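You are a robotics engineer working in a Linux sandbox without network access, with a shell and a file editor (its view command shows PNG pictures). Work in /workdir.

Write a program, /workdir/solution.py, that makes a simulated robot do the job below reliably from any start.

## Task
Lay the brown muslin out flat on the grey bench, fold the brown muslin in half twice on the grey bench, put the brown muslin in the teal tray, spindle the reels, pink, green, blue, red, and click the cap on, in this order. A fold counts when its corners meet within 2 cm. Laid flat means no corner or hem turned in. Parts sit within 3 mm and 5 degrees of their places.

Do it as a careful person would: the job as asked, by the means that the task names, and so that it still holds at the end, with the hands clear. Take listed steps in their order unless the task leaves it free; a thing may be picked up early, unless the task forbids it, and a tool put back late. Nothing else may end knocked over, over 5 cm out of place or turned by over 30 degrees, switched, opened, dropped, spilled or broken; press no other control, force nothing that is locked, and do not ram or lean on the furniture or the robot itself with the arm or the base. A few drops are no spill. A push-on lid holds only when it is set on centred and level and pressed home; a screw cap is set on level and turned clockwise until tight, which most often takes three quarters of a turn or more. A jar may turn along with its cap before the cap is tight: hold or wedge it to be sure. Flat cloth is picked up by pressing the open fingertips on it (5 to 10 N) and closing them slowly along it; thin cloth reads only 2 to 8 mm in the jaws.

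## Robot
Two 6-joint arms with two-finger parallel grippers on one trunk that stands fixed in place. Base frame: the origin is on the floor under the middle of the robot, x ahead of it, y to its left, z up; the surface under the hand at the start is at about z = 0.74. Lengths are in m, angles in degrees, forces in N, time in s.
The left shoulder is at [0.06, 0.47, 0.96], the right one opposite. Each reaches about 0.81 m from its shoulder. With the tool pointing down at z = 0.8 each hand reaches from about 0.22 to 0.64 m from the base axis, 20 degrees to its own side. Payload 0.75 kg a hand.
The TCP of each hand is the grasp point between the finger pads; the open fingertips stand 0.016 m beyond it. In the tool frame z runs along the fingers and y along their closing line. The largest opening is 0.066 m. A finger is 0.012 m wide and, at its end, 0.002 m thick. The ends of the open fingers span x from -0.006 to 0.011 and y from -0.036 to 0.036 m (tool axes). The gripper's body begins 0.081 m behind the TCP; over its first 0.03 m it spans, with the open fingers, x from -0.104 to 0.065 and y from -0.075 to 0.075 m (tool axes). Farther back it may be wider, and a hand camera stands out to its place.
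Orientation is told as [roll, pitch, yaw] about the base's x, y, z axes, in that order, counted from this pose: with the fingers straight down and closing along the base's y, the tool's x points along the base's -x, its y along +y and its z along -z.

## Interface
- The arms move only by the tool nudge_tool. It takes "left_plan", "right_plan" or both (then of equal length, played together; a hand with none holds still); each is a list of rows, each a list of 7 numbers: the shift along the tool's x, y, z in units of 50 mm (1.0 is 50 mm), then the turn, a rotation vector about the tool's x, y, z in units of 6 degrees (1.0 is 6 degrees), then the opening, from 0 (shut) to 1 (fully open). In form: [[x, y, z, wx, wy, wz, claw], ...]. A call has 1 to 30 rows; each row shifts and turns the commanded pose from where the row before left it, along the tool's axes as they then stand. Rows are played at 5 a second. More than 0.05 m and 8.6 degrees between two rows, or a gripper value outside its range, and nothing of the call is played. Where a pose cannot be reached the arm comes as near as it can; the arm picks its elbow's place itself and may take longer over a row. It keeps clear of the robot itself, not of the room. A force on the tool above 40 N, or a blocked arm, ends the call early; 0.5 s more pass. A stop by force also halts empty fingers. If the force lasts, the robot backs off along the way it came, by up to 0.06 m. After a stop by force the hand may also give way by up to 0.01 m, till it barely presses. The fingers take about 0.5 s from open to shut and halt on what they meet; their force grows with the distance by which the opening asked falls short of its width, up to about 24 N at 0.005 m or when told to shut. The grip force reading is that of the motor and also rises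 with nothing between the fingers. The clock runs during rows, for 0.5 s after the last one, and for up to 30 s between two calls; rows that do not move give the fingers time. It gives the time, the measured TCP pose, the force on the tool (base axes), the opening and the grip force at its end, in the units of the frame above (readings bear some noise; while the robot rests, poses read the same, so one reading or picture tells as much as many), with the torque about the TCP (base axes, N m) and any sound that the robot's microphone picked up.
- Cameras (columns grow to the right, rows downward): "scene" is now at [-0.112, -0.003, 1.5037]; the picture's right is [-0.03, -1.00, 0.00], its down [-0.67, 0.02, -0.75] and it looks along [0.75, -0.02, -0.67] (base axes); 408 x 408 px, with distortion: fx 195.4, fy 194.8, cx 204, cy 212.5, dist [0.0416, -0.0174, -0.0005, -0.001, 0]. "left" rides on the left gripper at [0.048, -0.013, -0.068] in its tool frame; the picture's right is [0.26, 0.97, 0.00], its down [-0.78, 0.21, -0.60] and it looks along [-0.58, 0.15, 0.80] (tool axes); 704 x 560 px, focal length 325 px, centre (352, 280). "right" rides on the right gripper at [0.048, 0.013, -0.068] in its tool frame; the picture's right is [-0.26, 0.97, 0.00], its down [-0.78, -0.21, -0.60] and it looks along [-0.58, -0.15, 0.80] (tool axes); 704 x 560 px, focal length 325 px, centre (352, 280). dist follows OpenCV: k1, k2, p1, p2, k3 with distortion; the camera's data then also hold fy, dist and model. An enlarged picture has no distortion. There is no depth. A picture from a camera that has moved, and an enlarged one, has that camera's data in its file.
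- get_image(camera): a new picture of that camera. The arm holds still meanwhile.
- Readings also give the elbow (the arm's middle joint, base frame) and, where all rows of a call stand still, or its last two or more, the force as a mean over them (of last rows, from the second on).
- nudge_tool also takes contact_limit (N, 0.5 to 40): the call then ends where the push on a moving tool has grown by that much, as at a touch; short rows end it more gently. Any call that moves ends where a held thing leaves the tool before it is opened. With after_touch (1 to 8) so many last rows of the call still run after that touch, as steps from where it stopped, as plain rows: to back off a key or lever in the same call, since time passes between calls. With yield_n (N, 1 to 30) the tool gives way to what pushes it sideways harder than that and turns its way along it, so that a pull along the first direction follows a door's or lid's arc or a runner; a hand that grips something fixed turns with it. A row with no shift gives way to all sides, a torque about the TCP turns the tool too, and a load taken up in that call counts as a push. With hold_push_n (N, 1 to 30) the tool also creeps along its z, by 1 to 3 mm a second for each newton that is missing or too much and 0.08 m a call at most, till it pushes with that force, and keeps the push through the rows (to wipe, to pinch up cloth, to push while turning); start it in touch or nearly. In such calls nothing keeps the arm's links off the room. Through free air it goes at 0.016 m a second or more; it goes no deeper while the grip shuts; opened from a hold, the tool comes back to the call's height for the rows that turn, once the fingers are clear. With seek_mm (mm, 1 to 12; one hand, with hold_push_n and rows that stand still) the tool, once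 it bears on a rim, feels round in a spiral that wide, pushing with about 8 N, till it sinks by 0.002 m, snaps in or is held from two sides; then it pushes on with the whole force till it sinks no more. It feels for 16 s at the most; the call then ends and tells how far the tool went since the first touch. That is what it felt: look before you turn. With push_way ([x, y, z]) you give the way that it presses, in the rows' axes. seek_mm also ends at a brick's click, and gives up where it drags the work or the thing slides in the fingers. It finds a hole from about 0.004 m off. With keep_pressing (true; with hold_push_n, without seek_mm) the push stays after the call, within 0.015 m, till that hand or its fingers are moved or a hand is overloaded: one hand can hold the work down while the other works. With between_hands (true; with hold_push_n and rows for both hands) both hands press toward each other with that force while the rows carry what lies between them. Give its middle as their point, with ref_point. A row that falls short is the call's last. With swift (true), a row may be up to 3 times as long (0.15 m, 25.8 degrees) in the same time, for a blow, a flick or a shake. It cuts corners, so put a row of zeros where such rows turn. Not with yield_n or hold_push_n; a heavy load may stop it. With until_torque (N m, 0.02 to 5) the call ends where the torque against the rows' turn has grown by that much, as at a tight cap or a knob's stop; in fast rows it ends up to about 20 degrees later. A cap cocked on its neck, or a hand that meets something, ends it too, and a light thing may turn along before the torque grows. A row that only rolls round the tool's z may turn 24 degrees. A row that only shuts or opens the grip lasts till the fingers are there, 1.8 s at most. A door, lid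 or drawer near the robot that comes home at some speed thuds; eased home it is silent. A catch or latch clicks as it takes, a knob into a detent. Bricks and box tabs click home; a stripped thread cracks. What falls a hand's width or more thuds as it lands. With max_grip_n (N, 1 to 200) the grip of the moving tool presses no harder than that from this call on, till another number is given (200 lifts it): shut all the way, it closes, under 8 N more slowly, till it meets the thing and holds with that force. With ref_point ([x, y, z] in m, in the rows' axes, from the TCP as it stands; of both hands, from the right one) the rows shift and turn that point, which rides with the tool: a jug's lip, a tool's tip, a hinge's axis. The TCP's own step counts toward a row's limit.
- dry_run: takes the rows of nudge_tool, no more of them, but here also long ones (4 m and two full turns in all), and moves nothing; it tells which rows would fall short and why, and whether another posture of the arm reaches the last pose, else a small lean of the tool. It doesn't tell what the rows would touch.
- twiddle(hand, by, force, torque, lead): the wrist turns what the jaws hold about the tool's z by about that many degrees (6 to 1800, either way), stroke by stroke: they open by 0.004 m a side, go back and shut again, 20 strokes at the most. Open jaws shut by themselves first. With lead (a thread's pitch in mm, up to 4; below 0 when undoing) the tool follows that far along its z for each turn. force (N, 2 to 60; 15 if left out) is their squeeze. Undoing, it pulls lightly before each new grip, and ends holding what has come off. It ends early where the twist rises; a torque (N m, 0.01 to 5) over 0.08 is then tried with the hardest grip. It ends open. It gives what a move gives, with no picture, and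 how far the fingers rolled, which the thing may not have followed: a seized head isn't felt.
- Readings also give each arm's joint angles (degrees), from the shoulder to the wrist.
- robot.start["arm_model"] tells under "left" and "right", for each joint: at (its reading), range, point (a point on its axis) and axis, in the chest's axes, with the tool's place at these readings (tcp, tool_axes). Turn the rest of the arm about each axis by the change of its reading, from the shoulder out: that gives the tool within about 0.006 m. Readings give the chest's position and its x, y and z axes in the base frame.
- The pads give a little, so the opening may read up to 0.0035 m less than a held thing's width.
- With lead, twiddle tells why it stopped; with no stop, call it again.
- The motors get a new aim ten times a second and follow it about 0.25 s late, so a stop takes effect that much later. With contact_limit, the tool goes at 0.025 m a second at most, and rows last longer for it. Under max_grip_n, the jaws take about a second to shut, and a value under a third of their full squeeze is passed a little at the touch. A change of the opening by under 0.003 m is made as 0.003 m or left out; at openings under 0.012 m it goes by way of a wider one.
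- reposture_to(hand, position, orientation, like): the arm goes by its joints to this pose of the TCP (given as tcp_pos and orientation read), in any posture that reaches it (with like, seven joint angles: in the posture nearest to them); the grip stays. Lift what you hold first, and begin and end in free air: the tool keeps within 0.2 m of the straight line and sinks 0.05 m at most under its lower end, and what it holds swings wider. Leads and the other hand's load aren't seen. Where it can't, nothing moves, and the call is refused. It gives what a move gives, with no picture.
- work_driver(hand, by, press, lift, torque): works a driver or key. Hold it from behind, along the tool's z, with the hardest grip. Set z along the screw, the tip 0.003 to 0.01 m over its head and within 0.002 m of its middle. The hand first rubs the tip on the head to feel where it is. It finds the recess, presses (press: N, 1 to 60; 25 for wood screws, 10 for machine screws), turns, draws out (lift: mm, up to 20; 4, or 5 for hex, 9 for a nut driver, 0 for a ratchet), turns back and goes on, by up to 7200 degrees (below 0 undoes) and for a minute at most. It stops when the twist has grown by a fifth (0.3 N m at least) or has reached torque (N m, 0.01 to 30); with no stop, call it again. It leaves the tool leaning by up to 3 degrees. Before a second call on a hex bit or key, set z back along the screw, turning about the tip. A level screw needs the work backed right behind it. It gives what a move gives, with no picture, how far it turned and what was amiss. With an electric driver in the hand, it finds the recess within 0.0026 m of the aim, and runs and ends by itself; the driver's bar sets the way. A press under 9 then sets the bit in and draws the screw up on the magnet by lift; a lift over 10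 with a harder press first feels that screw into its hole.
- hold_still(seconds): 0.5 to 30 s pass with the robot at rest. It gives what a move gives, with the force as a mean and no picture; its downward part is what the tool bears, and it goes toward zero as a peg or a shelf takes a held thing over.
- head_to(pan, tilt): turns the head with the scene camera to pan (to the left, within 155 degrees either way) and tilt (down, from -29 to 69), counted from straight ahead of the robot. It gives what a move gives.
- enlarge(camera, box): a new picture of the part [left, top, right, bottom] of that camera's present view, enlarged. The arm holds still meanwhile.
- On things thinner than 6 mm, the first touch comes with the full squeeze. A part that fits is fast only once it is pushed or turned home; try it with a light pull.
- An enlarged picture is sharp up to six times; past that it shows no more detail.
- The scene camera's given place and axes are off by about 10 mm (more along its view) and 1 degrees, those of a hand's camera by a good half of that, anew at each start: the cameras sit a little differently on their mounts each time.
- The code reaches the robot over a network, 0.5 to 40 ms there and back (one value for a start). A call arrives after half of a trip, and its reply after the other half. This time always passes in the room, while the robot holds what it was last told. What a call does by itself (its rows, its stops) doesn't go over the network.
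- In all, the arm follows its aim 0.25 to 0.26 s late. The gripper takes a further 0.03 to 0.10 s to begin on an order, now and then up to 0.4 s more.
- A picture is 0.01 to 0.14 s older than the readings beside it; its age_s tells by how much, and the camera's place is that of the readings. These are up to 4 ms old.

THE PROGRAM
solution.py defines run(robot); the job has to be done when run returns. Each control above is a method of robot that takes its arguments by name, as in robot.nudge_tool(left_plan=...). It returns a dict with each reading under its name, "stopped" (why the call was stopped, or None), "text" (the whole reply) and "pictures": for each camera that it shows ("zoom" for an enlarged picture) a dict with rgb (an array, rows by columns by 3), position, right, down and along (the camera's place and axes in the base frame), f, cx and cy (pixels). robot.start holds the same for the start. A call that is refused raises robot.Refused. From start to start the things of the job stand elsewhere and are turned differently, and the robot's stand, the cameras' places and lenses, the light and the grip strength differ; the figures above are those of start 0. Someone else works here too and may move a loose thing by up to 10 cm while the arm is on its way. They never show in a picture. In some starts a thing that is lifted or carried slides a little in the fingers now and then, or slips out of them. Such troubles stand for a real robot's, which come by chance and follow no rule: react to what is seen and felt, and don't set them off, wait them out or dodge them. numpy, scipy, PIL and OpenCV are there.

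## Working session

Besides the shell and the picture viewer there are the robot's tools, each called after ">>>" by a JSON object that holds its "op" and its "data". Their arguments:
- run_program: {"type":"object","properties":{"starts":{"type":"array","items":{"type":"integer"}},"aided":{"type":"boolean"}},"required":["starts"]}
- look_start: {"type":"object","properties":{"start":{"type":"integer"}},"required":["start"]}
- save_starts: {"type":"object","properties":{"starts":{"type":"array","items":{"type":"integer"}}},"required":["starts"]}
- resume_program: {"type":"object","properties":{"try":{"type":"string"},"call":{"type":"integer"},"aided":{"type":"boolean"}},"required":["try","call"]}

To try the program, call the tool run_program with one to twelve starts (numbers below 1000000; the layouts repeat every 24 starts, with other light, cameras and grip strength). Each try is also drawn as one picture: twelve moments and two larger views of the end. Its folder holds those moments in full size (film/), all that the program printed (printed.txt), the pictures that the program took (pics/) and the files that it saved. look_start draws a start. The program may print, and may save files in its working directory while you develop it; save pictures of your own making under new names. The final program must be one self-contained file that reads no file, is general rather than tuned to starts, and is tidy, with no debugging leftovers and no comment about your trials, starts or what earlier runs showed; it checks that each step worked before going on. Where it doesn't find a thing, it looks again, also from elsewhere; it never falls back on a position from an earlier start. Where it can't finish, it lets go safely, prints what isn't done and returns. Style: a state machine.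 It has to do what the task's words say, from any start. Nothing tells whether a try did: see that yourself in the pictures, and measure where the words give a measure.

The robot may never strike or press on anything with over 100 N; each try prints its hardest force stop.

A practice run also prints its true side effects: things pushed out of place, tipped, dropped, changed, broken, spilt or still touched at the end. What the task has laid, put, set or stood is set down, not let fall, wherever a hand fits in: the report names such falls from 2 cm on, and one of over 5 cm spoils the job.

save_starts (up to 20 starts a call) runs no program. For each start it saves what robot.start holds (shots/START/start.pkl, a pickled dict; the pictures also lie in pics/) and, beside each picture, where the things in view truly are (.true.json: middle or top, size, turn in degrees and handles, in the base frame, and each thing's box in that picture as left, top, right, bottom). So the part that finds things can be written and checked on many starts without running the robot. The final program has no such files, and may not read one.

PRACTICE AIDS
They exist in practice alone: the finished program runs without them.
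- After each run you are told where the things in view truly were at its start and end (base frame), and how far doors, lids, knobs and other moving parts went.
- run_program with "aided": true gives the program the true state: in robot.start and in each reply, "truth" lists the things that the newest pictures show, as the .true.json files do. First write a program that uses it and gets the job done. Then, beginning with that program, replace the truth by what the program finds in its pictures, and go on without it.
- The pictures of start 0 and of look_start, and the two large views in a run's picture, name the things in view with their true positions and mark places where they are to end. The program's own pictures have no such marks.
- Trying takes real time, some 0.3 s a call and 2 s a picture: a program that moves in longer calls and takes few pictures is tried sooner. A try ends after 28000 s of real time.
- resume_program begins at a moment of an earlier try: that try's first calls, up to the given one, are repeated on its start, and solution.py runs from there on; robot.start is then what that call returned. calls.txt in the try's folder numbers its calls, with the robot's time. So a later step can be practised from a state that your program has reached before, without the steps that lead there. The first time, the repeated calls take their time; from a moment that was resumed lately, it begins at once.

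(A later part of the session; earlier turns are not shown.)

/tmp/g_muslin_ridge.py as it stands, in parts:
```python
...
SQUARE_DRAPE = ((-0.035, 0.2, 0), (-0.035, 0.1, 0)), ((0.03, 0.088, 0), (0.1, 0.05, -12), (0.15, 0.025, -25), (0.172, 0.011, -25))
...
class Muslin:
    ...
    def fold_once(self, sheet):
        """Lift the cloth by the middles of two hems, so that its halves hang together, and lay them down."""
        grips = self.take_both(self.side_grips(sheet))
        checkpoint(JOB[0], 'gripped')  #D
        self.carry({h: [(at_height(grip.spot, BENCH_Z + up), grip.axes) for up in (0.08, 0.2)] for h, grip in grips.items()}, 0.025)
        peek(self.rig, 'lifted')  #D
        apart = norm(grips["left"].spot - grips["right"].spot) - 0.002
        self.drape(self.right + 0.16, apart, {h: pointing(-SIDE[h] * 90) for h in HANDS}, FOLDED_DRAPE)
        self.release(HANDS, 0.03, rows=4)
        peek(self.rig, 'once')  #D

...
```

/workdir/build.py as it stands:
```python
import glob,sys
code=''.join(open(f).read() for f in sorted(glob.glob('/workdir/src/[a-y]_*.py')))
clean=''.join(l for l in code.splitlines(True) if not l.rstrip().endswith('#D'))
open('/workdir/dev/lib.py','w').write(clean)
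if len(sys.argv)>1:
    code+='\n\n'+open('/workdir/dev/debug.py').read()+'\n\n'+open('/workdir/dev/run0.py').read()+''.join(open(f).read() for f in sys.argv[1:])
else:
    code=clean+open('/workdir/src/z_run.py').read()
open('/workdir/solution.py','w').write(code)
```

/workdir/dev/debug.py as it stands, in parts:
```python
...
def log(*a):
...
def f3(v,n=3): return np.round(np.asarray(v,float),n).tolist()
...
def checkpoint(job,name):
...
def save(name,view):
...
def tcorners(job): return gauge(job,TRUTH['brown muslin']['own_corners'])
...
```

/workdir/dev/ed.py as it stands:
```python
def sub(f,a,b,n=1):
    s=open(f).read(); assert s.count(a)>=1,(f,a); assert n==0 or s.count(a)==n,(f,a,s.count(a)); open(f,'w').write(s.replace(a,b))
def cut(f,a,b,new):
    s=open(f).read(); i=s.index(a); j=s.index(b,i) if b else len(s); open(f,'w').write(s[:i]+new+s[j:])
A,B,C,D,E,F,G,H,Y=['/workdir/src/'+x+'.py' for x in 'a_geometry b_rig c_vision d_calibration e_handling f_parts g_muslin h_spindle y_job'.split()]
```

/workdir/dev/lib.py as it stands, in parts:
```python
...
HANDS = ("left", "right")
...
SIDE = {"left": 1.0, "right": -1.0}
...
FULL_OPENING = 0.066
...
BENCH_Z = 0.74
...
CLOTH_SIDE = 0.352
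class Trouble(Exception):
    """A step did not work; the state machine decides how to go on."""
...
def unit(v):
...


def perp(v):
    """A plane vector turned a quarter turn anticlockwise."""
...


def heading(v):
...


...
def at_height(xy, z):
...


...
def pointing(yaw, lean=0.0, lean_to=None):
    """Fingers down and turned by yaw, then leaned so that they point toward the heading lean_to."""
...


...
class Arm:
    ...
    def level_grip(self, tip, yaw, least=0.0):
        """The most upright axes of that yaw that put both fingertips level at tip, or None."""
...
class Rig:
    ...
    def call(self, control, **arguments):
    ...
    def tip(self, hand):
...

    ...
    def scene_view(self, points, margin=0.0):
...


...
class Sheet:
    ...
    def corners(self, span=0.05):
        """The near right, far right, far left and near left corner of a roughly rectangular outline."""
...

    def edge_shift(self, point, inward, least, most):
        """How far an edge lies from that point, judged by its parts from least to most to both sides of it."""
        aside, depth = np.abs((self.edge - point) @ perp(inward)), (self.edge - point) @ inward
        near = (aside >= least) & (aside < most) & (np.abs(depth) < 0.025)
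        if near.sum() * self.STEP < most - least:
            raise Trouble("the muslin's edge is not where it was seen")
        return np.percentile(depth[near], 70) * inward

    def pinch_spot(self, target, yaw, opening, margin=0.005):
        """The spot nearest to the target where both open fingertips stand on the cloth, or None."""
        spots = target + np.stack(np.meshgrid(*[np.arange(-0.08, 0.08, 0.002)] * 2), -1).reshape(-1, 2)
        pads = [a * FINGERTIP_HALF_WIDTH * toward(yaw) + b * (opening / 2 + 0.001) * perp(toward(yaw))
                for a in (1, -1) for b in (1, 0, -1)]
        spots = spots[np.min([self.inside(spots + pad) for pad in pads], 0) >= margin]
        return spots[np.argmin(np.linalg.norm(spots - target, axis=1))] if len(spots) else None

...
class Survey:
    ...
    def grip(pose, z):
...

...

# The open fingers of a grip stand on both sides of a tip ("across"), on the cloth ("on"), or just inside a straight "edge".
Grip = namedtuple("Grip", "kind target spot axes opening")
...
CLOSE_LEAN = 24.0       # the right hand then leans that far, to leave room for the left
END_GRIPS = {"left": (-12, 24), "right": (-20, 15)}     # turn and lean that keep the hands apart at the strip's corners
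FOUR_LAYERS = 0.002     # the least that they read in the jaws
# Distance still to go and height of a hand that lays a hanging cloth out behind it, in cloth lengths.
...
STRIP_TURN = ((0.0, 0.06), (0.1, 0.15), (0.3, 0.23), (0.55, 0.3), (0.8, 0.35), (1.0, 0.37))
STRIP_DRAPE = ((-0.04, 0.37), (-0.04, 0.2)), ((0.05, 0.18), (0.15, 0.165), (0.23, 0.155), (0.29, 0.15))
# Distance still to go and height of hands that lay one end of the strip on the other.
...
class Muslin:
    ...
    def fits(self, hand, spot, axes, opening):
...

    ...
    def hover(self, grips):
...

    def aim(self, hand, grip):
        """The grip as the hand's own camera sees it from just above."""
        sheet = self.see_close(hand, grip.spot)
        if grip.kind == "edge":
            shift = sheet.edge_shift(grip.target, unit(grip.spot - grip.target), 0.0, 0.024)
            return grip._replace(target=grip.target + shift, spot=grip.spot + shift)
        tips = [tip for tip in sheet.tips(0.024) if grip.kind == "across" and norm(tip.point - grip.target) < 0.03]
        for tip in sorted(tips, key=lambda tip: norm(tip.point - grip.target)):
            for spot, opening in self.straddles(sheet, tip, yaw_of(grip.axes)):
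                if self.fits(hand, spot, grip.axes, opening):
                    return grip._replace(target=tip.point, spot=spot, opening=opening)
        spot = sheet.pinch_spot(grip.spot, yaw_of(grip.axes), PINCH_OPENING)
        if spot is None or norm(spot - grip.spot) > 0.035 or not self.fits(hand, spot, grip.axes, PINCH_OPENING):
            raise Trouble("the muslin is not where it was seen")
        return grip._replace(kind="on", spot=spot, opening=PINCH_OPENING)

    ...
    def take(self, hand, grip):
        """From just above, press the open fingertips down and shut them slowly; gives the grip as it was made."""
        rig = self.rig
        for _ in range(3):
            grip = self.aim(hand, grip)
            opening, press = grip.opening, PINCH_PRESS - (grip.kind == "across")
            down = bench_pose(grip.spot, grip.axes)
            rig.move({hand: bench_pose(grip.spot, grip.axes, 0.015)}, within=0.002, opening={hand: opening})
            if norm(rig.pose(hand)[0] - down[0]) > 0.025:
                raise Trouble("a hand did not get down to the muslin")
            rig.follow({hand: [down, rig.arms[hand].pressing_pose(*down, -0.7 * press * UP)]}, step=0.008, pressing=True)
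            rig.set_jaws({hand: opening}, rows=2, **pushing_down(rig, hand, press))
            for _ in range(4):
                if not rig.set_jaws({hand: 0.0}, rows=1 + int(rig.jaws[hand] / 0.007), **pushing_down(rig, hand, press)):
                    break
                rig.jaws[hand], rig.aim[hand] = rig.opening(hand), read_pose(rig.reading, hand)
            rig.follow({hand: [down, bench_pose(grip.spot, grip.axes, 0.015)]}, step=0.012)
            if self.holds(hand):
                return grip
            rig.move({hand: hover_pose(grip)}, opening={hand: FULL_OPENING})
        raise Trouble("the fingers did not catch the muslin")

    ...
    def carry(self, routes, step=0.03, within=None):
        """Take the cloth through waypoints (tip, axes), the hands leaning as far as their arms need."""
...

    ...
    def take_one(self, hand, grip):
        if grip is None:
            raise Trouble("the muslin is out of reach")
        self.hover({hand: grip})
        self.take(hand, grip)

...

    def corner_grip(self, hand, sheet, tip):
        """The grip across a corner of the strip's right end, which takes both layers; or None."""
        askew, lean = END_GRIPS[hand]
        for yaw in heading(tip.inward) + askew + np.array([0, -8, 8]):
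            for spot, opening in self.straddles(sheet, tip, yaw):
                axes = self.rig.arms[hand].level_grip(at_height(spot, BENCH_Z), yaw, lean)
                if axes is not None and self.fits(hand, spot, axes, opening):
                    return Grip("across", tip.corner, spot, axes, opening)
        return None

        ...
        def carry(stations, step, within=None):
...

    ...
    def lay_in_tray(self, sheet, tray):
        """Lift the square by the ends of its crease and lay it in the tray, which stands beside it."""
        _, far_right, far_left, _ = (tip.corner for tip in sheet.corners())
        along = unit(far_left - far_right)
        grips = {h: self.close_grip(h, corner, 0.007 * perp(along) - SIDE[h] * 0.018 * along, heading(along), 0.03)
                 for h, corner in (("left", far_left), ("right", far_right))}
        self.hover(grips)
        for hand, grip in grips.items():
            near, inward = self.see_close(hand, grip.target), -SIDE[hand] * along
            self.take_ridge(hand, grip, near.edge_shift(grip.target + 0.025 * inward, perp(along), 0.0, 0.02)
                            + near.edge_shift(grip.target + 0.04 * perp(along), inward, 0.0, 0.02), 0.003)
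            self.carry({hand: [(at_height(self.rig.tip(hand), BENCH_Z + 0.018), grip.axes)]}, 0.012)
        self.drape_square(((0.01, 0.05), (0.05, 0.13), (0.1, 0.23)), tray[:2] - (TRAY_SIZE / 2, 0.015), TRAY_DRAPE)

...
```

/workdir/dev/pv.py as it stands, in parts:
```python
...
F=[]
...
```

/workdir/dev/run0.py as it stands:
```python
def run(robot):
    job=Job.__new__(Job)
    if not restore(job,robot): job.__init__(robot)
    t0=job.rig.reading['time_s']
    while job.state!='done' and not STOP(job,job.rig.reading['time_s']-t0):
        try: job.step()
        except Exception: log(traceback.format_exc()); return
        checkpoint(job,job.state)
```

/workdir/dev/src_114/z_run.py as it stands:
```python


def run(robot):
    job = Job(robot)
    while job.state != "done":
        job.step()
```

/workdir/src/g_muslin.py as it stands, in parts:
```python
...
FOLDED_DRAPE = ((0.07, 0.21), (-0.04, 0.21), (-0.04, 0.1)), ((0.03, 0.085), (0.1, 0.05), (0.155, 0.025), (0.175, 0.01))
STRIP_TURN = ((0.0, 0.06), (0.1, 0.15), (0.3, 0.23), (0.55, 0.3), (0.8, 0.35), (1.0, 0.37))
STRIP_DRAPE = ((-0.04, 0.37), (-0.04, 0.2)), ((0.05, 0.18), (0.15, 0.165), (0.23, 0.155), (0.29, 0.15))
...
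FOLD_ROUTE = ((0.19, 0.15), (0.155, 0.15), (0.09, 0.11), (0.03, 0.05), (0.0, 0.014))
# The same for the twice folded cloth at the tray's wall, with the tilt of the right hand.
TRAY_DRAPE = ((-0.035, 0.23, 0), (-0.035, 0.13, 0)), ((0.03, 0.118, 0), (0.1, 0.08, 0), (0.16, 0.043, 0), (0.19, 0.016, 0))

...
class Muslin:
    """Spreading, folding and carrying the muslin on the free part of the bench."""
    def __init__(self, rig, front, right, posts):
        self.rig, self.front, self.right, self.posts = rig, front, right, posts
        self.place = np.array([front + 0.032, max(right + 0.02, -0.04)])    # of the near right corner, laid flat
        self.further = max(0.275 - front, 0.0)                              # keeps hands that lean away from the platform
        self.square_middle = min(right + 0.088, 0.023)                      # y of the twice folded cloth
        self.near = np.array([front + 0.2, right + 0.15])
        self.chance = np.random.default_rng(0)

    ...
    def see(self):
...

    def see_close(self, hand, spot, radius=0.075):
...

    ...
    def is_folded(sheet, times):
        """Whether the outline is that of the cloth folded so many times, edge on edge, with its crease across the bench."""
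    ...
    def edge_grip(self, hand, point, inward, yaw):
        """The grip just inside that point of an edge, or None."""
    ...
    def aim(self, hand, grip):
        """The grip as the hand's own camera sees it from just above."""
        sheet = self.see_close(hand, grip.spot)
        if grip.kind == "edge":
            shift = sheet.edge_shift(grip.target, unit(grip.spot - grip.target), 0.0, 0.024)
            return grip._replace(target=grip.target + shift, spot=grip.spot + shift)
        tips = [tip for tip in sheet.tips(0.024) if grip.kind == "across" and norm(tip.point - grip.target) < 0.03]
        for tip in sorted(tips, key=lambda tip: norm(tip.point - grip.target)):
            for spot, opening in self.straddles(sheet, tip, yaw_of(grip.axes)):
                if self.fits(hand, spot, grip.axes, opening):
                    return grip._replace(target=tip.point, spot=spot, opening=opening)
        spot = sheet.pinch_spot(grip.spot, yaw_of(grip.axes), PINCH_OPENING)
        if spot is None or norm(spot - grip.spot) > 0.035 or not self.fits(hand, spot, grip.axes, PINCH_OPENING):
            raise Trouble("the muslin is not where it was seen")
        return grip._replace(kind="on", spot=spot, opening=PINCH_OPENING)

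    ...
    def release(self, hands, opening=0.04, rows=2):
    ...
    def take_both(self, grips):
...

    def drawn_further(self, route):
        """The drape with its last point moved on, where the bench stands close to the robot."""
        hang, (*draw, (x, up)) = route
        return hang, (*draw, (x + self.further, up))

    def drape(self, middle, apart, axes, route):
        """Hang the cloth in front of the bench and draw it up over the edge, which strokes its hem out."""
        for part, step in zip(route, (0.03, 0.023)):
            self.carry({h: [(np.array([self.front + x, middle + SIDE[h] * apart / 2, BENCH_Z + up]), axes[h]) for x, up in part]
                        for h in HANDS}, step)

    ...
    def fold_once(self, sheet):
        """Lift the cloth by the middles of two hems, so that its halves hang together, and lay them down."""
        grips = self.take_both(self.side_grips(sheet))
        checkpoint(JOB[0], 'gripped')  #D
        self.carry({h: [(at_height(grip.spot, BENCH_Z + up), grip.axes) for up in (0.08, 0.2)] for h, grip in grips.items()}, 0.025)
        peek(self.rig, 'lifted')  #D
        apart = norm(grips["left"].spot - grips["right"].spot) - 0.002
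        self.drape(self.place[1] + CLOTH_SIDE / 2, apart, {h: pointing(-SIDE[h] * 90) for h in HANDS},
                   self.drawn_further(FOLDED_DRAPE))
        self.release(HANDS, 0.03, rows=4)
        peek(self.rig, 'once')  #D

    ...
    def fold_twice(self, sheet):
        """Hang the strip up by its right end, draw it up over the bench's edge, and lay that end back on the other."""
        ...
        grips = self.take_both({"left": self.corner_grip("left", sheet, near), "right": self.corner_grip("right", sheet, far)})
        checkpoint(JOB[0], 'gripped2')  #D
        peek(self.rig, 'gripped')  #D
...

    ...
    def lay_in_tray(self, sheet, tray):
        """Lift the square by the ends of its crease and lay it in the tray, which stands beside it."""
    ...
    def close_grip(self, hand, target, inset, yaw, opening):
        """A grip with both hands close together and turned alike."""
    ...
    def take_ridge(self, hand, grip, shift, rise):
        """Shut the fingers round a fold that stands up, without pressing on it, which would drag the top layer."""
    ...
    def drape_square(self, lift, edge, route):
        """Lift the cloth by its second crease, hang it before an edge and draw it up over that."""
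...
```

View /workdir/view/a.png

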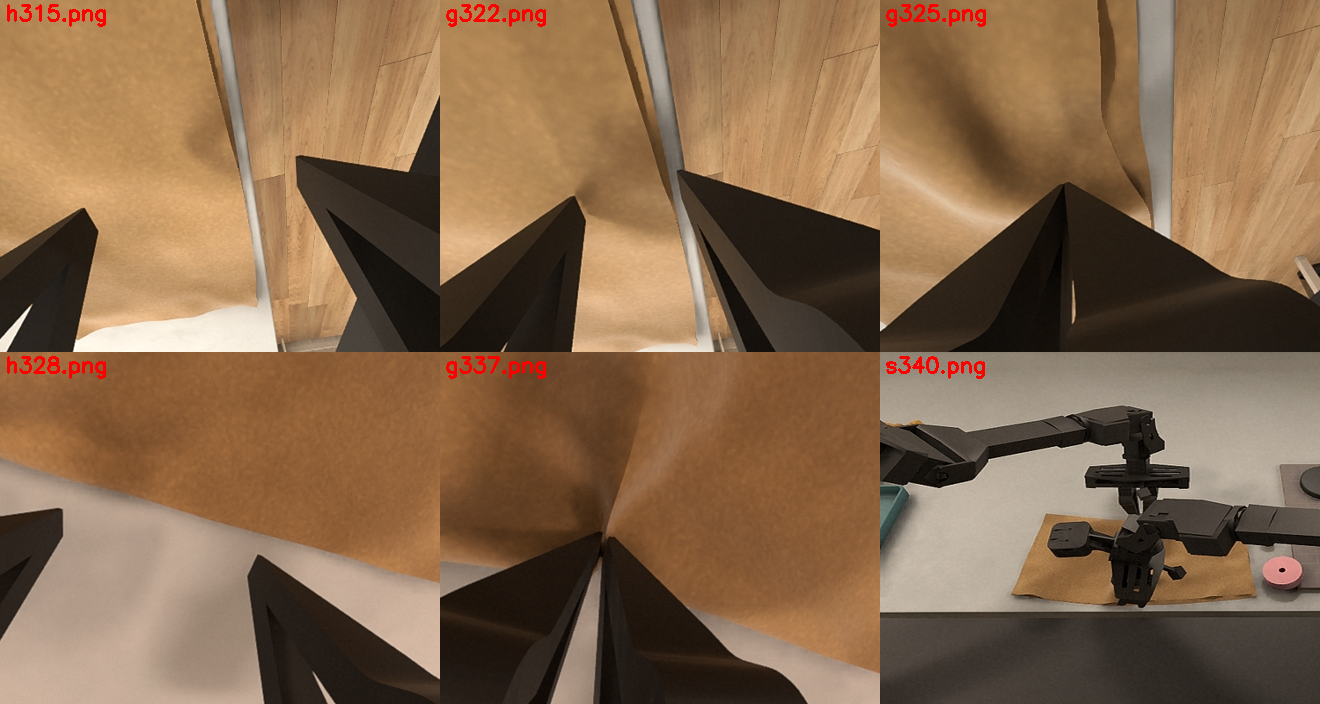

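```bash
cd /workdir; python - <<'E'
exec(open('/workdir/dev/ed.py').read())
cut(G,'    def corner_grip(','        checkpoint(JOB[0], \'gripped2\')','''    def corner_grip(self, hand, tip, bite, askew=0.0, lean=0.0):
        """The grip across a corner of the folded cloth, which takes all its layers; or None."""
        spot = tip.corner + bite * tip.inward
        for yaw in heading(tip.inward) + askew + np.array([0, -8, -16]):
            axes = self.rig.arms[hand].level_grip(at_height(spot, BENCH_Z), yaw, lean)
            if axes is not None and self.fits(hand, spot, axes, FULL_OPENING):
                return Grip("corner", tip.corner, spot, axes, FULL_OPENING)
        return None

    def fold_twice(self, sheet):
        """Hang the strip up by its right end, draw it up over the bench's edge, and lay that end back on the other."""
        near, far = sheet.corners()[:2]
        left = self.take_one("left", self.corner_grip("left", near, 0.024))
        left = left._replace(axes=pointing(heading(near.inward) - 12, CLOSE_LEAN + 3))
        self.carry({"left": [(at_height(left.spot, BENCH_Z + 0.02), left.axes)]})
        grips = {"left": left, "right": self.take_one("right", self.corner_grip("right", far, 0.021, -20, 15))}
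''')
sub(G,'''        self.hover({hand: grip})
        self.take(hand, grip)''','''        self.hover({hand: grip})
        return self.take(hand, grip)''')
sub(G,'''        if grip.kind == "edge":
            shift = sheet.edge_shift(grip.target, unit(grip.spot - grip.target), 0.0, 0.024)
            return''','''        if grip.kind in ("edge", "corner"):
            inward = unit(grip.spot - grip.target)
            sides = unit([inward + perp(inward), inward - perp(inward)])
            shift = (sheet.edge_shift(grip.target, inward, 0.024, 70) if grip.kind == "edge" else
                     sum(sheet.edge_shift(grip.target + 0.024 * along, across, 0.012, 40) for along, across in (sides, sides[::-1])))
            return''')
sub(G,'PINCH_PRESS - (grip.kind == "across")','PINCH_PRESS - (grip.kind in ("across", "corner"))')
sub(G,'perp(along), 0.0, 0.02)','perp(along), 0.02, 70)'); sub(G,'inward, 0.0, 0.02)','inward, 0.02, 70)')
cut(G,'END_GRIPS = ','FOUR_LAYERS','')
sub(G,'(0.23, 0.155), (0.29, 0.15))','(0.22, 0.155), (0.268, 0.15))')
sub(G,'both sides of a tip ("across"), on','both sides of a tip ("across") or a "corner", on')
cut(C,'    def edge_shift(','    def pinch_spot','') if 'def edge_shift' in open(C).read() else None
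for f in (C,F):
    pass
E
grep -n "def edge_shift" src/*.py; grep -n "def pinch_spot" src/*.py
```

```text
src/c_vision.py:312:    def pinch_spot(self, target, yaw, opening, margin=0.005):
```

```bash
cd /workdir; python - <<'E'
exec(open('/workdir/dev/ed.py').read())
sub(C,'    def pinch_spot(','''    def edge_shift(self, point, inward, reach, percentile):
        """How far an edge lies from that point, judged by its parts within reach to both sides of it."""
        aside, depth = np.abs((self.edge - point) @ perp(inward)), (self.edge - point) @ inward
        near = (aside < reach) & (np.abs(depth) < 0.025)
        if near.sum() * self.STEP < reach:
            raise Trouble("the muslin's edge is not where it was seen")
        return np.percentile(depth[near], percentile) * inward

    def pinch_spot(''')
E
cat > dev/t46.py <<'E'
def STOP(job,t): return job.state!='fold_twice'
_f2=Muslin.fold_twice
def fold2(self, sheet):
    self.square_middle=0.023; self.further=0.275-self.front
    _, far_right, far_left, _ = (tip.corner for tip in sheet.corners())
    along = unit(far_left - far_right)
    grips={h:self.edge_grip(h,c-SIDE[h]*0.1*along,perp(along),0) for h,c in (('left',far_left),('right',far_right))}
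    grips=self.take_both(grips)
    self.carry({h:[(at_height(g.spot+(0.03,0.045)+(0,SIDE[h]*0.0),BENCH_Z+0.008),g.axes)] for h,g in grips.items()},0.012)
    self.release(HANDS, 0.045, rows=4)
    sheet=self.see(); self.is_folded(sheet,1)
    _f2(self,sheet); self.is_folded(self.see(),2)
Muslin.fold_twice=fold2
E
python build.py dev/t46.py; sed -n '/def fold_twice/,/def lay_in_tray/p' src/g_muslin.py
```

```text
    def fold_twice(self, sheet):
        """Hang the strip up by its right end, draw it up over the bench's edge, and lay that end back on the other."""
        near, far = sheet.corners()[:2]
        left = self.take_one("left", self.corner_grip("left", near, 0.024))
        left = left._replace(axes=pointing(heading(near.inward) - 12, CLOSE_LEAN + 3))
        self.carry({"left": [(at_height(left.spot, BENCH_Z + 0.02), left.axes)]})
        grips = {"left": left, "right": self.take_one("right", self.corner_grip("right", far, 0.021, -20, 15))}
        checkpoint(JOB[0], 'gripped2')  #D
        peek(self.rig, 'gripped')  #D
        span = grips["left"].spot - grips["right"].spot
        start, apart, yaw = grips["right"].spot + span / 2, norm(span) - 0.002, heading(span) % 360
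        edge = np.array([self.front, self.square_middle])

        def carry(stations, step, within=None):
            self.carry({h: [(at_height(middle + SIDE[h] * apart / 2 * toward(way), BENCH_Z + up),
                             turn(UP * np.radians(way - yaw)) @ grips[h].axes) for middle, up, way in stations] for h in HANDS}, step, within)

        carry([(start + t * (edge + (0.04, 0.0) - start), up, yaw + t * (90 - yaw)) for t, up in STRIP_TURN], 0.023)
        peek(self.rig, 'turned')  #D
        for _ in range(3):
            for part, step in zip(self.drawn_further(STRIP_DRAPE), (0.03, 0.023)):
                carry([(edge + (x, 0.0), up, 90) for x, up in part], step)
            right, _, _, left = self.see().corners(0.04)
            log('  free end', f3(norm(left.corner - right.corner)))  #D
            if is_square(left) and is_square(right) and abs(norm(left.corner - right.corner) - CLOTH_SIDE / 2) < 0.012:
                break
            carry([(edge + (0.12, 0.0), 0.37, 90)], 0.035)
        way = heading(left.corner - right.corner)
        inset = turn(UP * np.radians(way - yaw))[:2, :2] @ (grips["left"].spot - grips["left"].target)
        end = left.corner + inset - apart / 2 * toward(way)
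        log('  end', f3(end), f3(way, 1), f3(inset), f3(apart))  #D
        carry([(end - x * perp(toward(way)), up, way) for x, up in FOLD_ROUTE], 0.022, 0.002)
        peek(self.rig, 'over', PAIRS[1])  #D
        self.release(HANDS, 0.03, rows=4)
        peek(self.rig, 'laid', PAIRS[1])  #D

    def lay_in_tray(self, sheet, tray):
```

>>> {"op": "resume_program", "data": {"try": "115_start12", "call": 312, "aided": true}}

```text
start 12: the program ran to its end; ended at 574 s after 46 calls; force stops 0; side effects: ck tray was pushed out of place; picture: runs/127_start12/film.png
truly, at the start (base frame, m): brown muslin middle [0.494, 0.033, 0.765], its own corners [[0.455, 0.028, 0.743], [0.511, -0.055, 0.751], [0.499, 0.109, 0.772], [0.479, 0.162, 0.741]], 17% lying open; grey bench top [0.63, 0.085, 0.74], turned -90.0 degrees; tray top [0.469, 0.299, 0.745], turned -88.0 degrees; pink lace reel middle [0.295, -0.105, 0.756], turned 167.0 degrees; green lace reel middle [0.37, -0.334, 0.756], turned 179.0 degrees; blue lace reel middle [0.344, -0.193, 0.76], turned -66.0 degrees; red lace reel middle [0.32, -0.268, 0.76], turned -90.0 degrees; wooden end cap middle [0.37, -0.09, 0.749], turned -159.0 degrees; small project board middle [0.42, -0.22, 0.744], turned -90.0 degrees; reel spindle middle [0.51, -0.195, 0.805], turned -90.0 degrees; teal tray middle [0.469, 0.299, 0.755], turned -88.0 degrees
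truly, at the end (base frame, m): brown muslin middle [0.365, 0.138, 0.746], its own corners [[0.329, 0.015, 0.751], [0.319, 0.023, 0.765], [0.255, 0.286, 0.746], [0.252, 0.285, 0.741]], 43% lying open; grey bench top [0.63, 0.085, 0.74], turned -90.0 degrees; tray top [0.367, 0.623, 0.745], turned -90.0 degrees; pink lace reel middle [0.295, -0.105, 0.756], turned 167.0 degrees; green lace reel middle [0.37, -0.334, 0.756], turned 179.0 degrees; blue lace reel middle [0.344, -0.193, 0.76], turned -66.0 degrees; red lace reel middle [0.32, -0.268, 0.76], turned -90.0 degrees; wooden end cap middle [0.37, -0.09, 0.749], turned -159.0 degrees; teal tray middle [0.367, 0.623, 0.755], turned -90.0 degrees; small project board middle [0.42, -0.22, 0.744], turned -90.0 degrees; reel spindle middle [0.51, -0.195, 0.805], turned -90.0 degrees; yellow t-shirt middle [0.593, 0.6, 0.772], its own corners (two of the hem, then the upper outer ends) [[0.514, 0.595, 0.741], [0.586, 0.603, 0.741], [0.642, 0.501, 0.741], [0.538, 0.676, 0.741]], the middle of its top edge [0.677, 0.577, 0.745], 20% lying open
```

```bash
cd /workdir; cut -c1-260 runs/127_start12/log.txt | tail -n +5; python dev/pv.py 127_start12:336-999
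```

```text
   HANDS 0.007
   HANDS 0.007
   HANDS 0.007
   HANDS 0.007
   HANDS 0.007
   HANDS 0.006
  pressed edge [0.4, 0.179] yaw 0 [321 t513.5] left tip[0.3997, 0.179, 0.7449] lean0 F[0.6, -2.0, 10.5] w0.0418
   HANDS 0.007
  shut [323 t523.1] left tip[0.4008, 0.1802, 0.7618] lean0 F[0.4, -0.6, -3.1] w0.0018
   HANDS 0.005
   HANDS 0.005
   HANDS 0.005
   HANDS 0.006
   REACH right -2.3 [0.41, 0.026, 0.748]
   HANDS 0.006
  pressed edge [0.413, 0.029] yaw 0 [331 t529.5] right tip[0.4121, 0.0295, 0.7449] lean9 F[0.3, -0.7, 8.4] w0.0419
   STOP 332 stopped in row 5 (right hand): the held thing left the tool; the commanded pose is now the measured one
   REACH right -1.5 [0.414, 0.029, 0.758]
   HANDS 0.004
  shut [334 t534.5] right tip[0.4131, 0.0306, 0.748] lean9 F[2.0, 1.0, -3.8] w0.0014
   HANDS 0.007
   HANDS 0.017
   HANDS 0.018
s340 share 0.46 (0.307,-0.033 a90 c0.6 b4.1) (0.479,0.004 a92 c0.9 b4.0) (0.423,0.324 a91 c1.0 b0.0) (0.252,0.280 a95 c0.6 b0.0)
     true [[0.309, -0.032, 0.747], [0.319, -0.03, 0.743], [0.253, 0.28, 0.746], [0.25, 0.279, 0.741]] open 0.46 top 0.768
   folded 1 [-1.0, -27.0, 1.0, -35.0] 0.92
  pressed corner [0.32, -0.012] yaw 57 [349 t557.8] left tip[0.3182, -0.0112, 0.7426] lean0 F[-1.2, 3.4, 5.6] w0.0658
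  shut [351 t562.5] left tip[0.321, -0.012, 0.7598] lean0 F[0.9, -1.5, -3.2] w0.0021
TROUBLE fold_twice the muslin is out of reach
== checkpoint 358 spread 573.5
```

View /workdir/view/a.png

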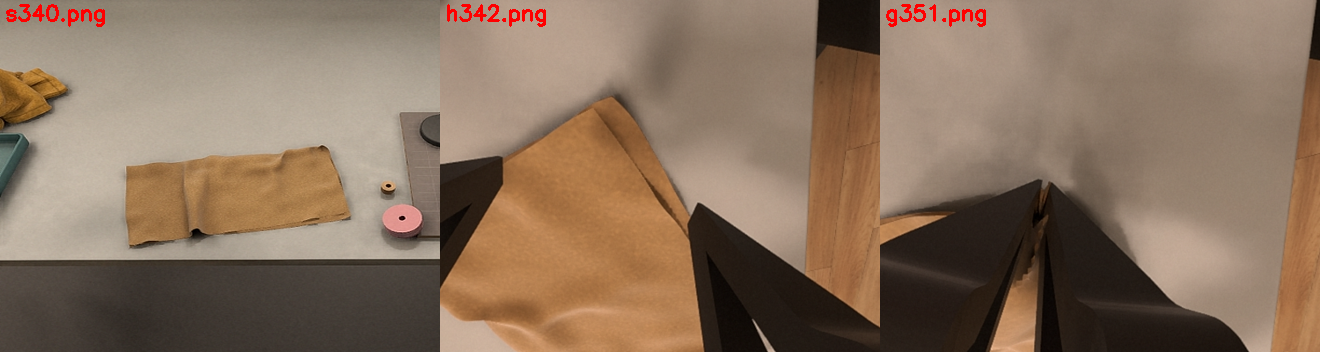

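```bash
cd /workdir; cat > dev/t46.py <<'E'
def STOP(job,t): return job.state!='fold_twice'
_f2=Muslin.fold_twice
def fold2(self, sheet):
    self.square_middle=0.023; self.further=0.275-self.front
    _, far_right, far_left, _ = (tip.corner for tip in sheet.corners())
    along = unit(far_left - far_right)
    g=self.take_one('left',self.edge_grip('left',(far_left+far_right)/2,perp(along),0))
    self.carry({'left':[(at_height(g.spot+(0.035,0.012),BENCH_Z+0.008),g.axes)]},0.012)
    self.release(['left'], 0.05, rows=4)
    sheet=self.see(); self.is_folded(sheet,1)
    _f2(self,sheet); self.is_folded(self.see(),2)
Muslin.fold_twice=fold2
E
python build.py dev/t46.py
```

```text
(no output)
```

>>> {"op": "resume_program", "data": {"try": "115_start12", "call": 312, "aided": true}}

```text
start 12: the program ran to its end; ended at 612 s after 65 calls; force stops 0; side effects: ck tray was pushed out of place; picture: runs/128_start12/film.png
truly, at the start (base frame, m): brown muslin middle [0.494, 0.033, 0.765], its own corners [[0.455, 0.028, 0.743], [0.511, -0.055, 0.751], [0.499, 0.109, 0.772], [0.479, 0.162, 0.741]], 17% lying open; grey bench top [0.63, 0.085, 0.74], turned -90.0 degrees; tray top [0.469, 0.299, 0.745], turned -88.0 degrees; pink lace reel middle [0.295, -0.105, 0.756], turned 167.0 degrees; green lace reel middle [0.37, -0.334, 0.756], turned 179.0 degrees; blue lace reel middle [0.344, -0.193, 0.76], turned -66.0 degrees; red lace reel middle [0.32, -0.268, 0.76], turned -90.0 degrees; wooden end cap middle [0.37, -0.09, 0.749], turned -159.0 degrees; small project board middle [0.42, -0.22, 0.744], turned -90.0 degrees; reel spindle middle [0.51, -0.195, 0.805], turned -90.0 degrees; teal tray middle [0.469, 0.299, 0.755], turned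 -88.0 degrees
truly, at the end (base frame, m): brown muslin middle [0.476, -0.019, 0.749], its own corners [[0.366, 0.058, 0.753], [0.379, 0.052, 0.744], [0.455, 0.057, 0.742], [0.407, 0.042, 0.745]], 26% lying open; grey bench top [0.63, 0.085, 0.74], turned -90.0 degrees; tray top [0.367, 0.623, 0.745], turned -90.0 degrees; pink lace reel middle [0.295, -0.105, 0.756], turned 167.0 degrees; green lace reel middle [0.37, -0.334, 0.756], turned 179.0 degrees; blue lace reel middle [0.344, -0.193, 0.76], turned -66.0 degrees; red lace reel middle [0.32, -0.268, 0.76], turned -90.0 degrees; wooden end cap middle [0.382, -0.093, 0.749], turned 122.0 degrees; teal tray middle [0.367, 0.623, 0.755], turned -90.0 degrees; small project board middle [0.42, -0.22, 0.744], turned -90.0 degrees; reel spindle middle [0.51, -0.195, 0.805], turned -90.0 degrees; yellow t-shirt middle [0.593, 0.6, 0.772], its own corners (two of the hem, then the upper outer ends) [[0.514, 0.595, 0.741], [0.586, 0.603, 0.741], [0.642, 0.501, 0.741], [0.538, 0.676, 0.741]], the middle of its top edge [0.677, 0.577, 0.745], 20% lying open
```

```bash
cd /workdir; cut -c1-260 runs/128_start12/log.txt | tail -n +5; python dev/pv.py 128_start12:325-999
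```

```text
  pressed edge [0.397, 0.105] yaw 0 [321 t513.3] left tip[0.3973, 0.1046, 0.7445] lean1 F[0.1, -1.3, 12.1] w0.0419
  shut [323 t518.0] left tip[0.3965, 0.1048, 0.7624] lean0 F[-0.1, -1.1, -2.2] w0.0019
s329 share 0.45 (0.269,-0.046 a93 c0.9 b3.9) (0.439,-0.047 a97 c1.4 b3.0) (0.437,0.277 a85 c0.9 b0.0) (0.259,0.258 a97 c1.2 b0.0)
     true [[0.27, -0.046, 0.746], [0.277, -0.045, 0.744], [0.258, 0.258, 0.747], [0.258, 0.26, 0.741]] open 0.45 top 0.77
   folded 1 [-6.0, -28.0, 3.0, -48.0] 0.91
  pressed corner [0.284, -0.028] yaw 45 [337 t535.4] left tip[0.2854, -0.0281, 0.7435] lean0 F[0.8, -0.5, 7.8] w0.0659
  shut [339 t541.1] left tip[0.284, -0.0292, 0.7592] lean0 F[1.0, -1.1, -1.9] w0.0019
   HANDS 0.019
  pressed corner [0.409, -0.034] yaw 111 [350 t555.0] right tip[0.4093, -0.0338, 0.7453] lean15 F[3.8, 4.8, 9.4] w0.0656
   STOP 351 stopped in row 8 (right hand): the held thing left the tool; the commanded pose is now the measured one
   HANDS 0.017
  shut [353 t562.2] right tip[0.4064, -0.0297, 0.7555] lean15 F[-0.3, 0.4, -2.6] w0.0051
== checkpoint 354 gripped2 562.2
   gripped [-8.0, -6.0, 2.0] [0.0, 2.0, -6.0] low [0.292, -0.028] [0.258, 0.258] top 0.787
   HANDS 0.018
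   turned [-8.0, 11.0, 1.0] [-74.0, 12.0, 3.0] low [0.263, 0.085] [0.321, 0.053] top 1.137
   HANDS 0.02
   HANDS 0.02
s360 share 0.54 (0.375,-0.111 a72 c4.6 b8.9) (0.703,-0.040 a344 c4.5 b0.0) (0.682,0.119 a156 c7.1 b8.8) (0.357,0.086 a104 c0.9 b0.0)
     true [[0.532, 0.094, 0.886], [0.539, 0.084, 0.885], [0.431, 0.059, 0.753], [0.351, 0.089, 0.748]] open 0.3 top 0.9
  free end 0.193
   HANDS 0.019
   HANDS 0.018
   HANDS 0.02
s364 share 0.54 (0.379,-0.110 a82 c5.0 b7.0) (0.678,-0.067 a168 c6.7 b0.0) (0.731,0.094 a121 c3.6 b0.0) (0.347,0.077 a100 c0.7 b0.0)
     true [[0.532, 0.094, 0.888], [0.54, 0.084, 0.887], [0.431, 0.072, 0.753], [0.342, 0.08, 0.748]] open 0.3 top 0.902
  free end 0.187
   HANDS 0.02
   HANDS 0.019
   HANDS 0.019
s368 share 0.54 (0.366,-0.112 a79 c4.9 b14.2) (0.761,-0.061 a41 c7.8 b0.0) (0.714,0.108 a113 c5.4 b0.0) (0.359,0.072 a100 c1.2 b0.0)
     true [[0.53, 0.092, 0.887], [0.538, 0.082, 0.885], [0.357, 0.072, 0.741], [0.354, 0.074, 0.751]] open 0.3 top 0.901
  free end 0.179
   HANDS 0.02
  end [0.381, -0.004] 93.5 [0.019, -0.015] 0.123
   HANDS 0.019
   HANDS 0.02
   over [-83.0, 8.0, 21.0] [-75.0, -1.0, 20.0] [-48.0, -14.0, 7.0] low [0.454, 0.057] [0.454, 0.057] [0.454, 0.057] top 0.774
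   laid [-89.0, 1.0, 11.0] [-76.0, -5.0, 2.0] [-48.0, -15.0, 3.0] low [0.453, 0.056] [0.453, 0.056] [0.453, 0.056] top 0.771
s377 share 0.27 (0.360,-0.161 a22 c7.5 b60.7) (0.576,-0.090 a103 c1.8 b0.0) (0.569,0.065 a97 c4.6 b8.4) (0.369,0.054 a101 c1.3 b0.0)
     true [[0.364, 0.057, 0.753], [0.377, 0.051, 0.744], [0.453, 0.056, 0.742], [0.405, 0.041, 0.745]] open 0.26 top 0.771
   folded 2 [52.0, -21.0, 24.0, 39.0] 1.09
== checkpoint 377 fetch_tray 612.0
```

View /workdir/view/a.png

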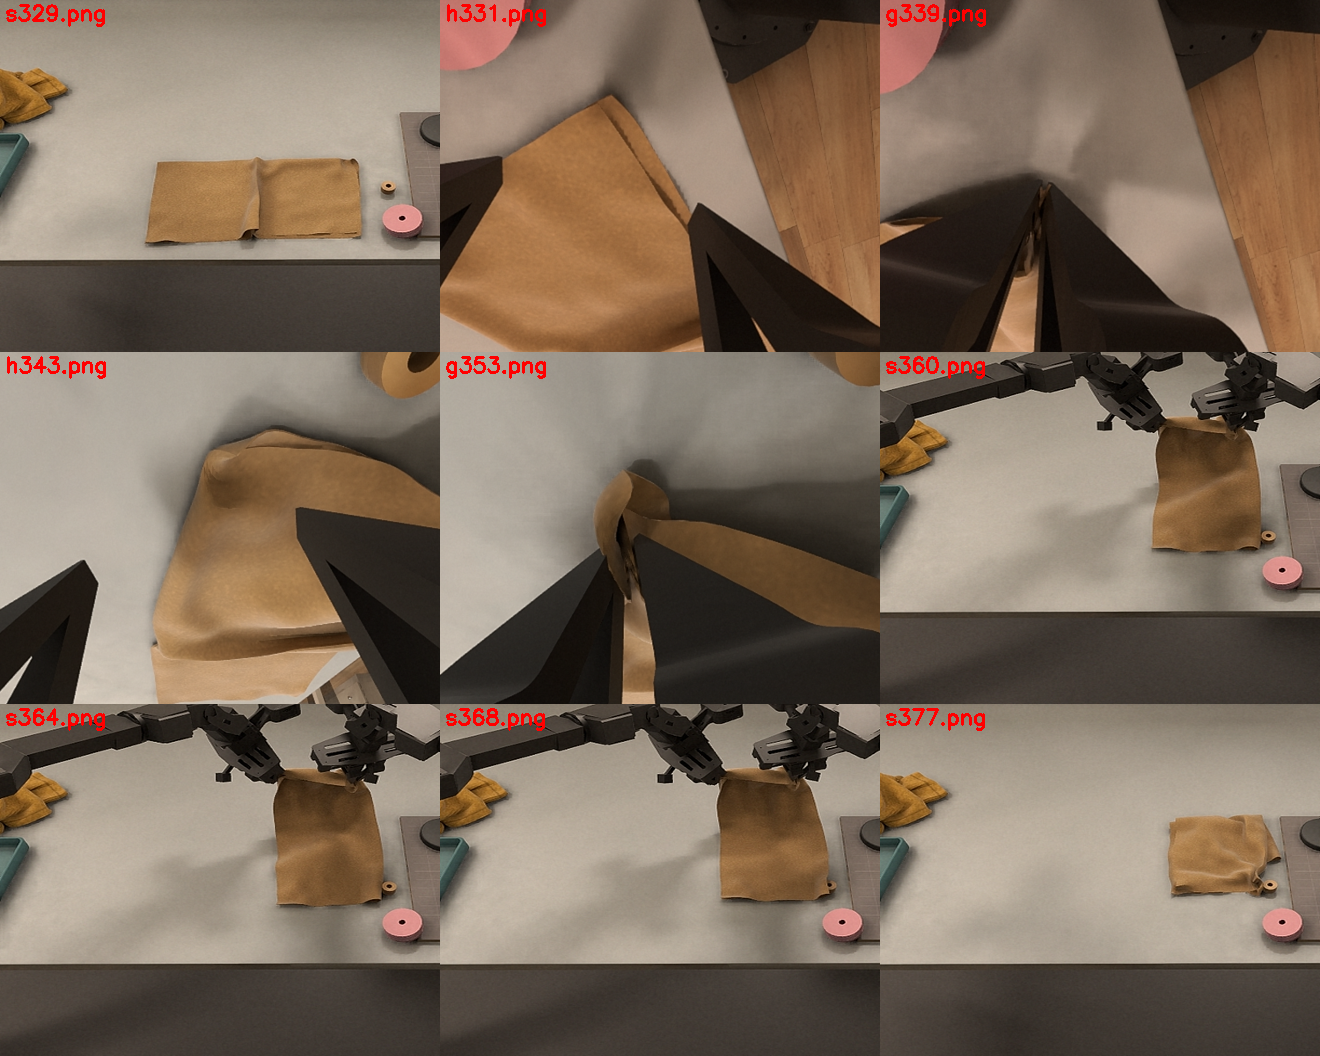

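```bash
cd /workdir; cp src/g_muslin.py /tmp/g_muslin_classical.py; python - <<'E'
exec(open('/workdir/dev/ed.py').read())
old=open('/tmp/g_muslin_ridge.py').read()
f2=old[old.index('    def fold_twice(self, sheet):'):old.index('    def lay_in_tray(')]
cut(G,'    def corner_grip(','    def lay_in_tray(',f2)
cut(G,'STRIP_TURN = ','TRAY_DRAPE = ',old[old.index('# The same for the twice folded'):old.index('TRAY_DRAPE = ')])
cut(G,'        if grip.kind in ("edge", "corner"):','            return grip._replace(target=grip.target + shift','''        if grip.kind == "edge":
            shift = sheet.edge_shift(grip.target, unit(grip.spot - grip.target), 0.0, 0.024)
''')
sub(G,'PINCH_PRESS - (grip.kind in ("across", "corner"))','PINCH_PRESS - (grip.kind == "across")')
sub(G,'perp(along), 0.02, 70)','perp(along), 0.0, 0.02)'); sub(G,'inward, 0.02, 70)','inward, 0.0, 0.02)')
sub(G,'both sides of a tip ("across") or a "corner", on','both sides of a tip ("across"), on')
cut(C,'    def edge_shift(','    def pinch_spot','''    def edge_shift(self, point, inward, least, most):
        """How far an edge lies from that point, judged by its parts from least to most to both sides of it."""
        aside, depth = np.abs((self.edge - point) @ perp(inward)), (self.edge - point) @ inward
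        near = (aside >= least) & (aside < most) & (np.abs(depth) < 0.025)
        if near.sum() * self.STEP < most - least:
            raise Trouble("the muslin's edge is not where it was seen")
        return np.percentile(depth[near], 70) * inward

''')
cut(G,'    def drawn_further(','    def drape(','')
sub(G,'for h in HANDS},\n                   self.drawn_further(FOLDED_DRAPE))','for h in HANDS}, FOLDED_DRAPE)')
sub(G,'self.drape(self.place[1] + CLOTH_SIDE / 2, apart,','self.drape(self.right + 0.16, apart,')
cut(G,'        self.further = ','        self.square_middle','')
E
diff /tmp/g_muslin_ridge.py src/g_muslin.py
cat > dev/t44.py <<'E'
def STOP(job,t): return job.state!='fold_twice'
def _pop():
    L=open('/workdir/dev/queue.txt').read().splitlines(); open('/workdir/dev/queue.txt','w').write('\n'.join(L[1:])); return eval('dict('+L[0]+')')
def pk(rig,tag):
    rig.call('get_image',camera='scene'); c=tcorners(rig); log('>>',tag,f3((c[0]-c[1])*1000,0),f3((c[3]-c[2])*1000,0),'|',f3((c[0]-c[2])*1000,0),f3((c[1]-c[2])*1000,0),f3(c[1]),f3(c[2]))
def fold2(self, sheet):
    V=dict(pull=0.04,up=0.01,rise=0.005,bite=0.016,opening=0.042); V.update(_pop()); log(V); rig=self.rig
    near_right, far_right, far_left, near_left = (tip.corner for tip in sheet.corners())
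    crease, hems = (far_left + far_right) / 2, (near_left + near_right) / 2
    along = unit(crease - hems)
    left = self.take_one('left',self.edge_grip("left", crease, -along, heading(along))); pk(rig,'pinched')
    self.carry({"left": [(at_height(left.spot+V['pull']*along, BENCH_Z + V['up']), left.axes)]}, 0.012); pk(rig,'pulled')
    near_right,_,_,near_left=(tip.corner for tip in self.see().corners())
    hems=(near_left + near_right) / 2
    right = self.close_grip("right", hems, V['bite'] * along, heading(along), V['opening'])
    self.hover({"right": right})
    shift=self.see_close("right", right.spot).edge_shift(hems, along, 0.03, 0.06); log('shift',f3(shift))
    self.take_ridge("right", right, shift, V['rise']); pk(rig,'ridge')
    self.drape_square(((0.0, 0.11), (0.0, 0.2)), np.array([self.front, self.right + 0.095]), SQUARE_DRAPE); pk(rig,'laid')
    self.is_folded(self.see(),2)
Muslin.fold_twice=fold2
_peek=peek
def peek(rig,tag,*a):
    pk(rig,tag); 
    if tag=='lifted': save(f's{rig.ncall:03d}',rig.scene_view(np.array([rig.tip('right')+(0.07,0,-0.08)]),0.17))
E
echo "pull=0.04" > dev/queue.txt; python build.py dev/t44.py
```

```text
50a51
>         self.square_middle = min(right + 0.088, 0.023)                      # y of the twice folded cloth
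108c109
<         fingers = spot + np.outer((1, -1), opening / 2 * axes[:2, 1])
---
>         fingers, pose = spot + np.outer((1, -1), opening / 2 * axes[:2, 1]), bench_pose(spot, axes)
110c111
<                 and clearance(hand, bench_pose(spot, axes), opening, self.posts) > 0.006)
---
>                 and clearance(hand, pose, opening, self.posts) > 0.006 and platform_gap(pose) > 0.004)
292c293
<         self.take(hand, grip)
---
>         return self.take(hand, grip)
```

>>> {"op": "resume_program", "data": {"try": "115_start12", "call": 312, "aided": true}}

```text
start 12: the program ran to its end; ended at 550 s after 39 calls; force stops 0; side effects: ck tray was pushed out of place; picture: runs/129_start12/film.png
truly, at the start (base frame, m): brown muslin middle [0.494, 0.033, 0.765], its own corners [[0.455, 0.028, 0.743], [0.511, -0.055, 0.751], [0.499, 0.109, 0.772], [0.479, 0.162, 0.741]], 17% lying open; grey bench top [0.63, 0.085, 0.74], turned -90.0 degrees; tray top [0.469, 0.299, 0.745], turned -88.0 degrees; pink lace reel middle [0.295, -0.105, 0.756], turned 167.0 degrees; green lace reel middle [0.37, -0.334, 0.756], turned 179.0 degrees; blue lace reel middle [0.344, -0.193, 0.76], turned -66.0 degrees; red lace reel middle [0.32, -0.268, 0.76], turned -90.0 degrees; wooden end cap middle [0.37, -0.09, 0.749], turned -159.0 degrees; small project board middle [0.42, -0.22, 0.744], turned -90.0 degrees; reel spindle middle [0.51, -0.195, 0.805], turned -90.0 degrees; teal tray middle [0.469, 0.299, 0.755], turned -88.0 degrees
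truly, at the end (base frame, m): brown muslin middle [0.335, 0.033, 0.744], its own corners [[0.265, -0.062, 0.741], [0.274, -0.057, 0.741], [0.287, -0.076, 0.745], [0.265, -0.061, 0.742]], 26% lying open; grey bench top [0.63, 0.085, 0.74], turned -90.0 degrees; tray top [0.367, 0.623, 0.745], turned -90.0 degrees; pink lace reel middle [0.295, -0.105, 0.756], turned 167.0 degrees; green lace reel middle [0.37, -0.334, 0.756], turned 179.0 degrees; blue lace reel middle [0.344, -0.193, 0.76], turned -66.0 degrees; red lace reel middle [0.32, -0.268, 0.76], turned -90.0 degrees; wooden end cap middle [0.37, -0.09, 0.749], turned -159.0 degrees; teal tray middle [0.367, 0.623, 0.755], turned -90.0 degrees; small project board middle [0.42, -0.22, 0.744], turned -90.0 degrees; reel spindle middle [0.51, -0.195, 0.805], turned -90.0 degrees; yellow t-shirt middle [0.593, 0.6, 0.772], its own corners (two of the hem, then the upper outer ends) [[0.514, 0.595, 0.741], [0.586, 0.603, 0.741], [0.642, 0.501, 0.741], [0.538, 0.676, 0.741]], the middle of its top edge [0.677, 0.577, 0.745], 20% lying open
```

```bash
cd /workdir; cut -c1-260 runs/129_start12/log.txt | tail -n +5; python dev/pv.py 129_start12:322-999
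```

```text
{'pull': 0.04, 'up': 0.01, 'rise': 0.005, 'bite': 0.016, 'opening': 0.042}
  pressed edge [0.397, 0.104] yaw 0 [321 t513.3] left tip[0.3973, 0.1033, 0.7446] lean0 F[2.7, -3.9, 10.9] w0.0418
  shut [323 t517.6] left tip[0.3958, 0.1029, 0.7615] lean0 F[0.1, 0.8, -2.7] w0.0019
>> pinched [-8.0, -2.0, 3.0] [-1.0, 5.0, -6.0] | [-7.0, -337.0, 0.0] [1.0, -335.0, -3.0] [0.257, -0.064, 0.744] [0.256, 0.271, 0.747]
>> pulled [-8.0, -2.0, 2.0] [-1.0, 5.0, -6.0] | [-0.0, -288.0, -1.0] [8.0, -286.0, -3.0] [0.273, -0.043, 0.744] [0.265, 0.243, 0.747]
s328 share 0.46 (0.263,-0.044 a91 c0.7 b3.2) (0.435,-0.060 a98 c1.3 b3.3) (0.444,0.265 a87 c0.9 b0.0) (0.266,0.246 a97 c1.3 b0.0)
     true [[0.265, -0.045, 0.746], [0.273, -0.043, 0.744], [0.265, 0.243, 0.747], [0.264, 0.248, 0.741]] open 0.44 top 0.773
shift [0.008, -0.0]
  ridge [0.281, 0.101] [0.008, -0.0] [335 t527.4] right tip[0.2888, 0.1012, 0.7492] lean24 F[-2.7, -6.5, 1.2] w0.0419
  shut [336 t529.5] right tip[0.2894, 0.1028, 0.7495] lean24 F[-1.0, -2.0, 1.1] w0.0035
>> ridge [-9.0, -2.0, 2.0] [6.0, 16.0, -5.0] | [14.0, -257.0, 0.0] [23.0, -255.0, -2.0] [0.272, -0.038, 0.744] [0.249, 0.217, 0.746]
>> lifted [-7.0, -6.0, -8.0] [10.0, -6.0, -17.0] | [17.0, -14.0, -23.0] [24.0, -8.0, -15.0] [0.275, 0.101, 0.8] [0.251, 0.109, 0.815]
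  lifted w 0.0019 0.0034 [0.144, -0.001, -0.002]
>> laid [-9.0, -5.0, 0.0] [-22.0, 15.0, -3.0] | [-22.0, 14.0, -4.0] [-13.0, 19.0, -4.0] [0.272, -0.058, 0.741] [0.285, -0.077, 0.745]
>> laid [-9.0, -5.0, 0.0] [-22.0, 15.0, -3.0] | [-22.0, 14.0, -4.0] [-13.0, 19.0, -4.0] [0.272, -0.058, 0.741] [0.285, -0.077, 0.745]
s351 share 0.27 (0.289,-0.079 a117 c5.2 b0.0) (0.439,-0.031 a96 c1.0 b0.0) (0.407,0.130 a104 c1.8 b0.0) (0.233,0.111 a91 c1.7 b4.8)
     true [[0.263, -0.063, 0.741], [0.272, -0.058, 0.741], [0.285, -0.077, 0.745], [0.263, -0.062, 0.742]] open 0.26 top 0.762
   folded 2 [-18.0, -11.0, -1.0, 22.0] 1.06
== checkpoint 351 fetch_tray 549.9
```

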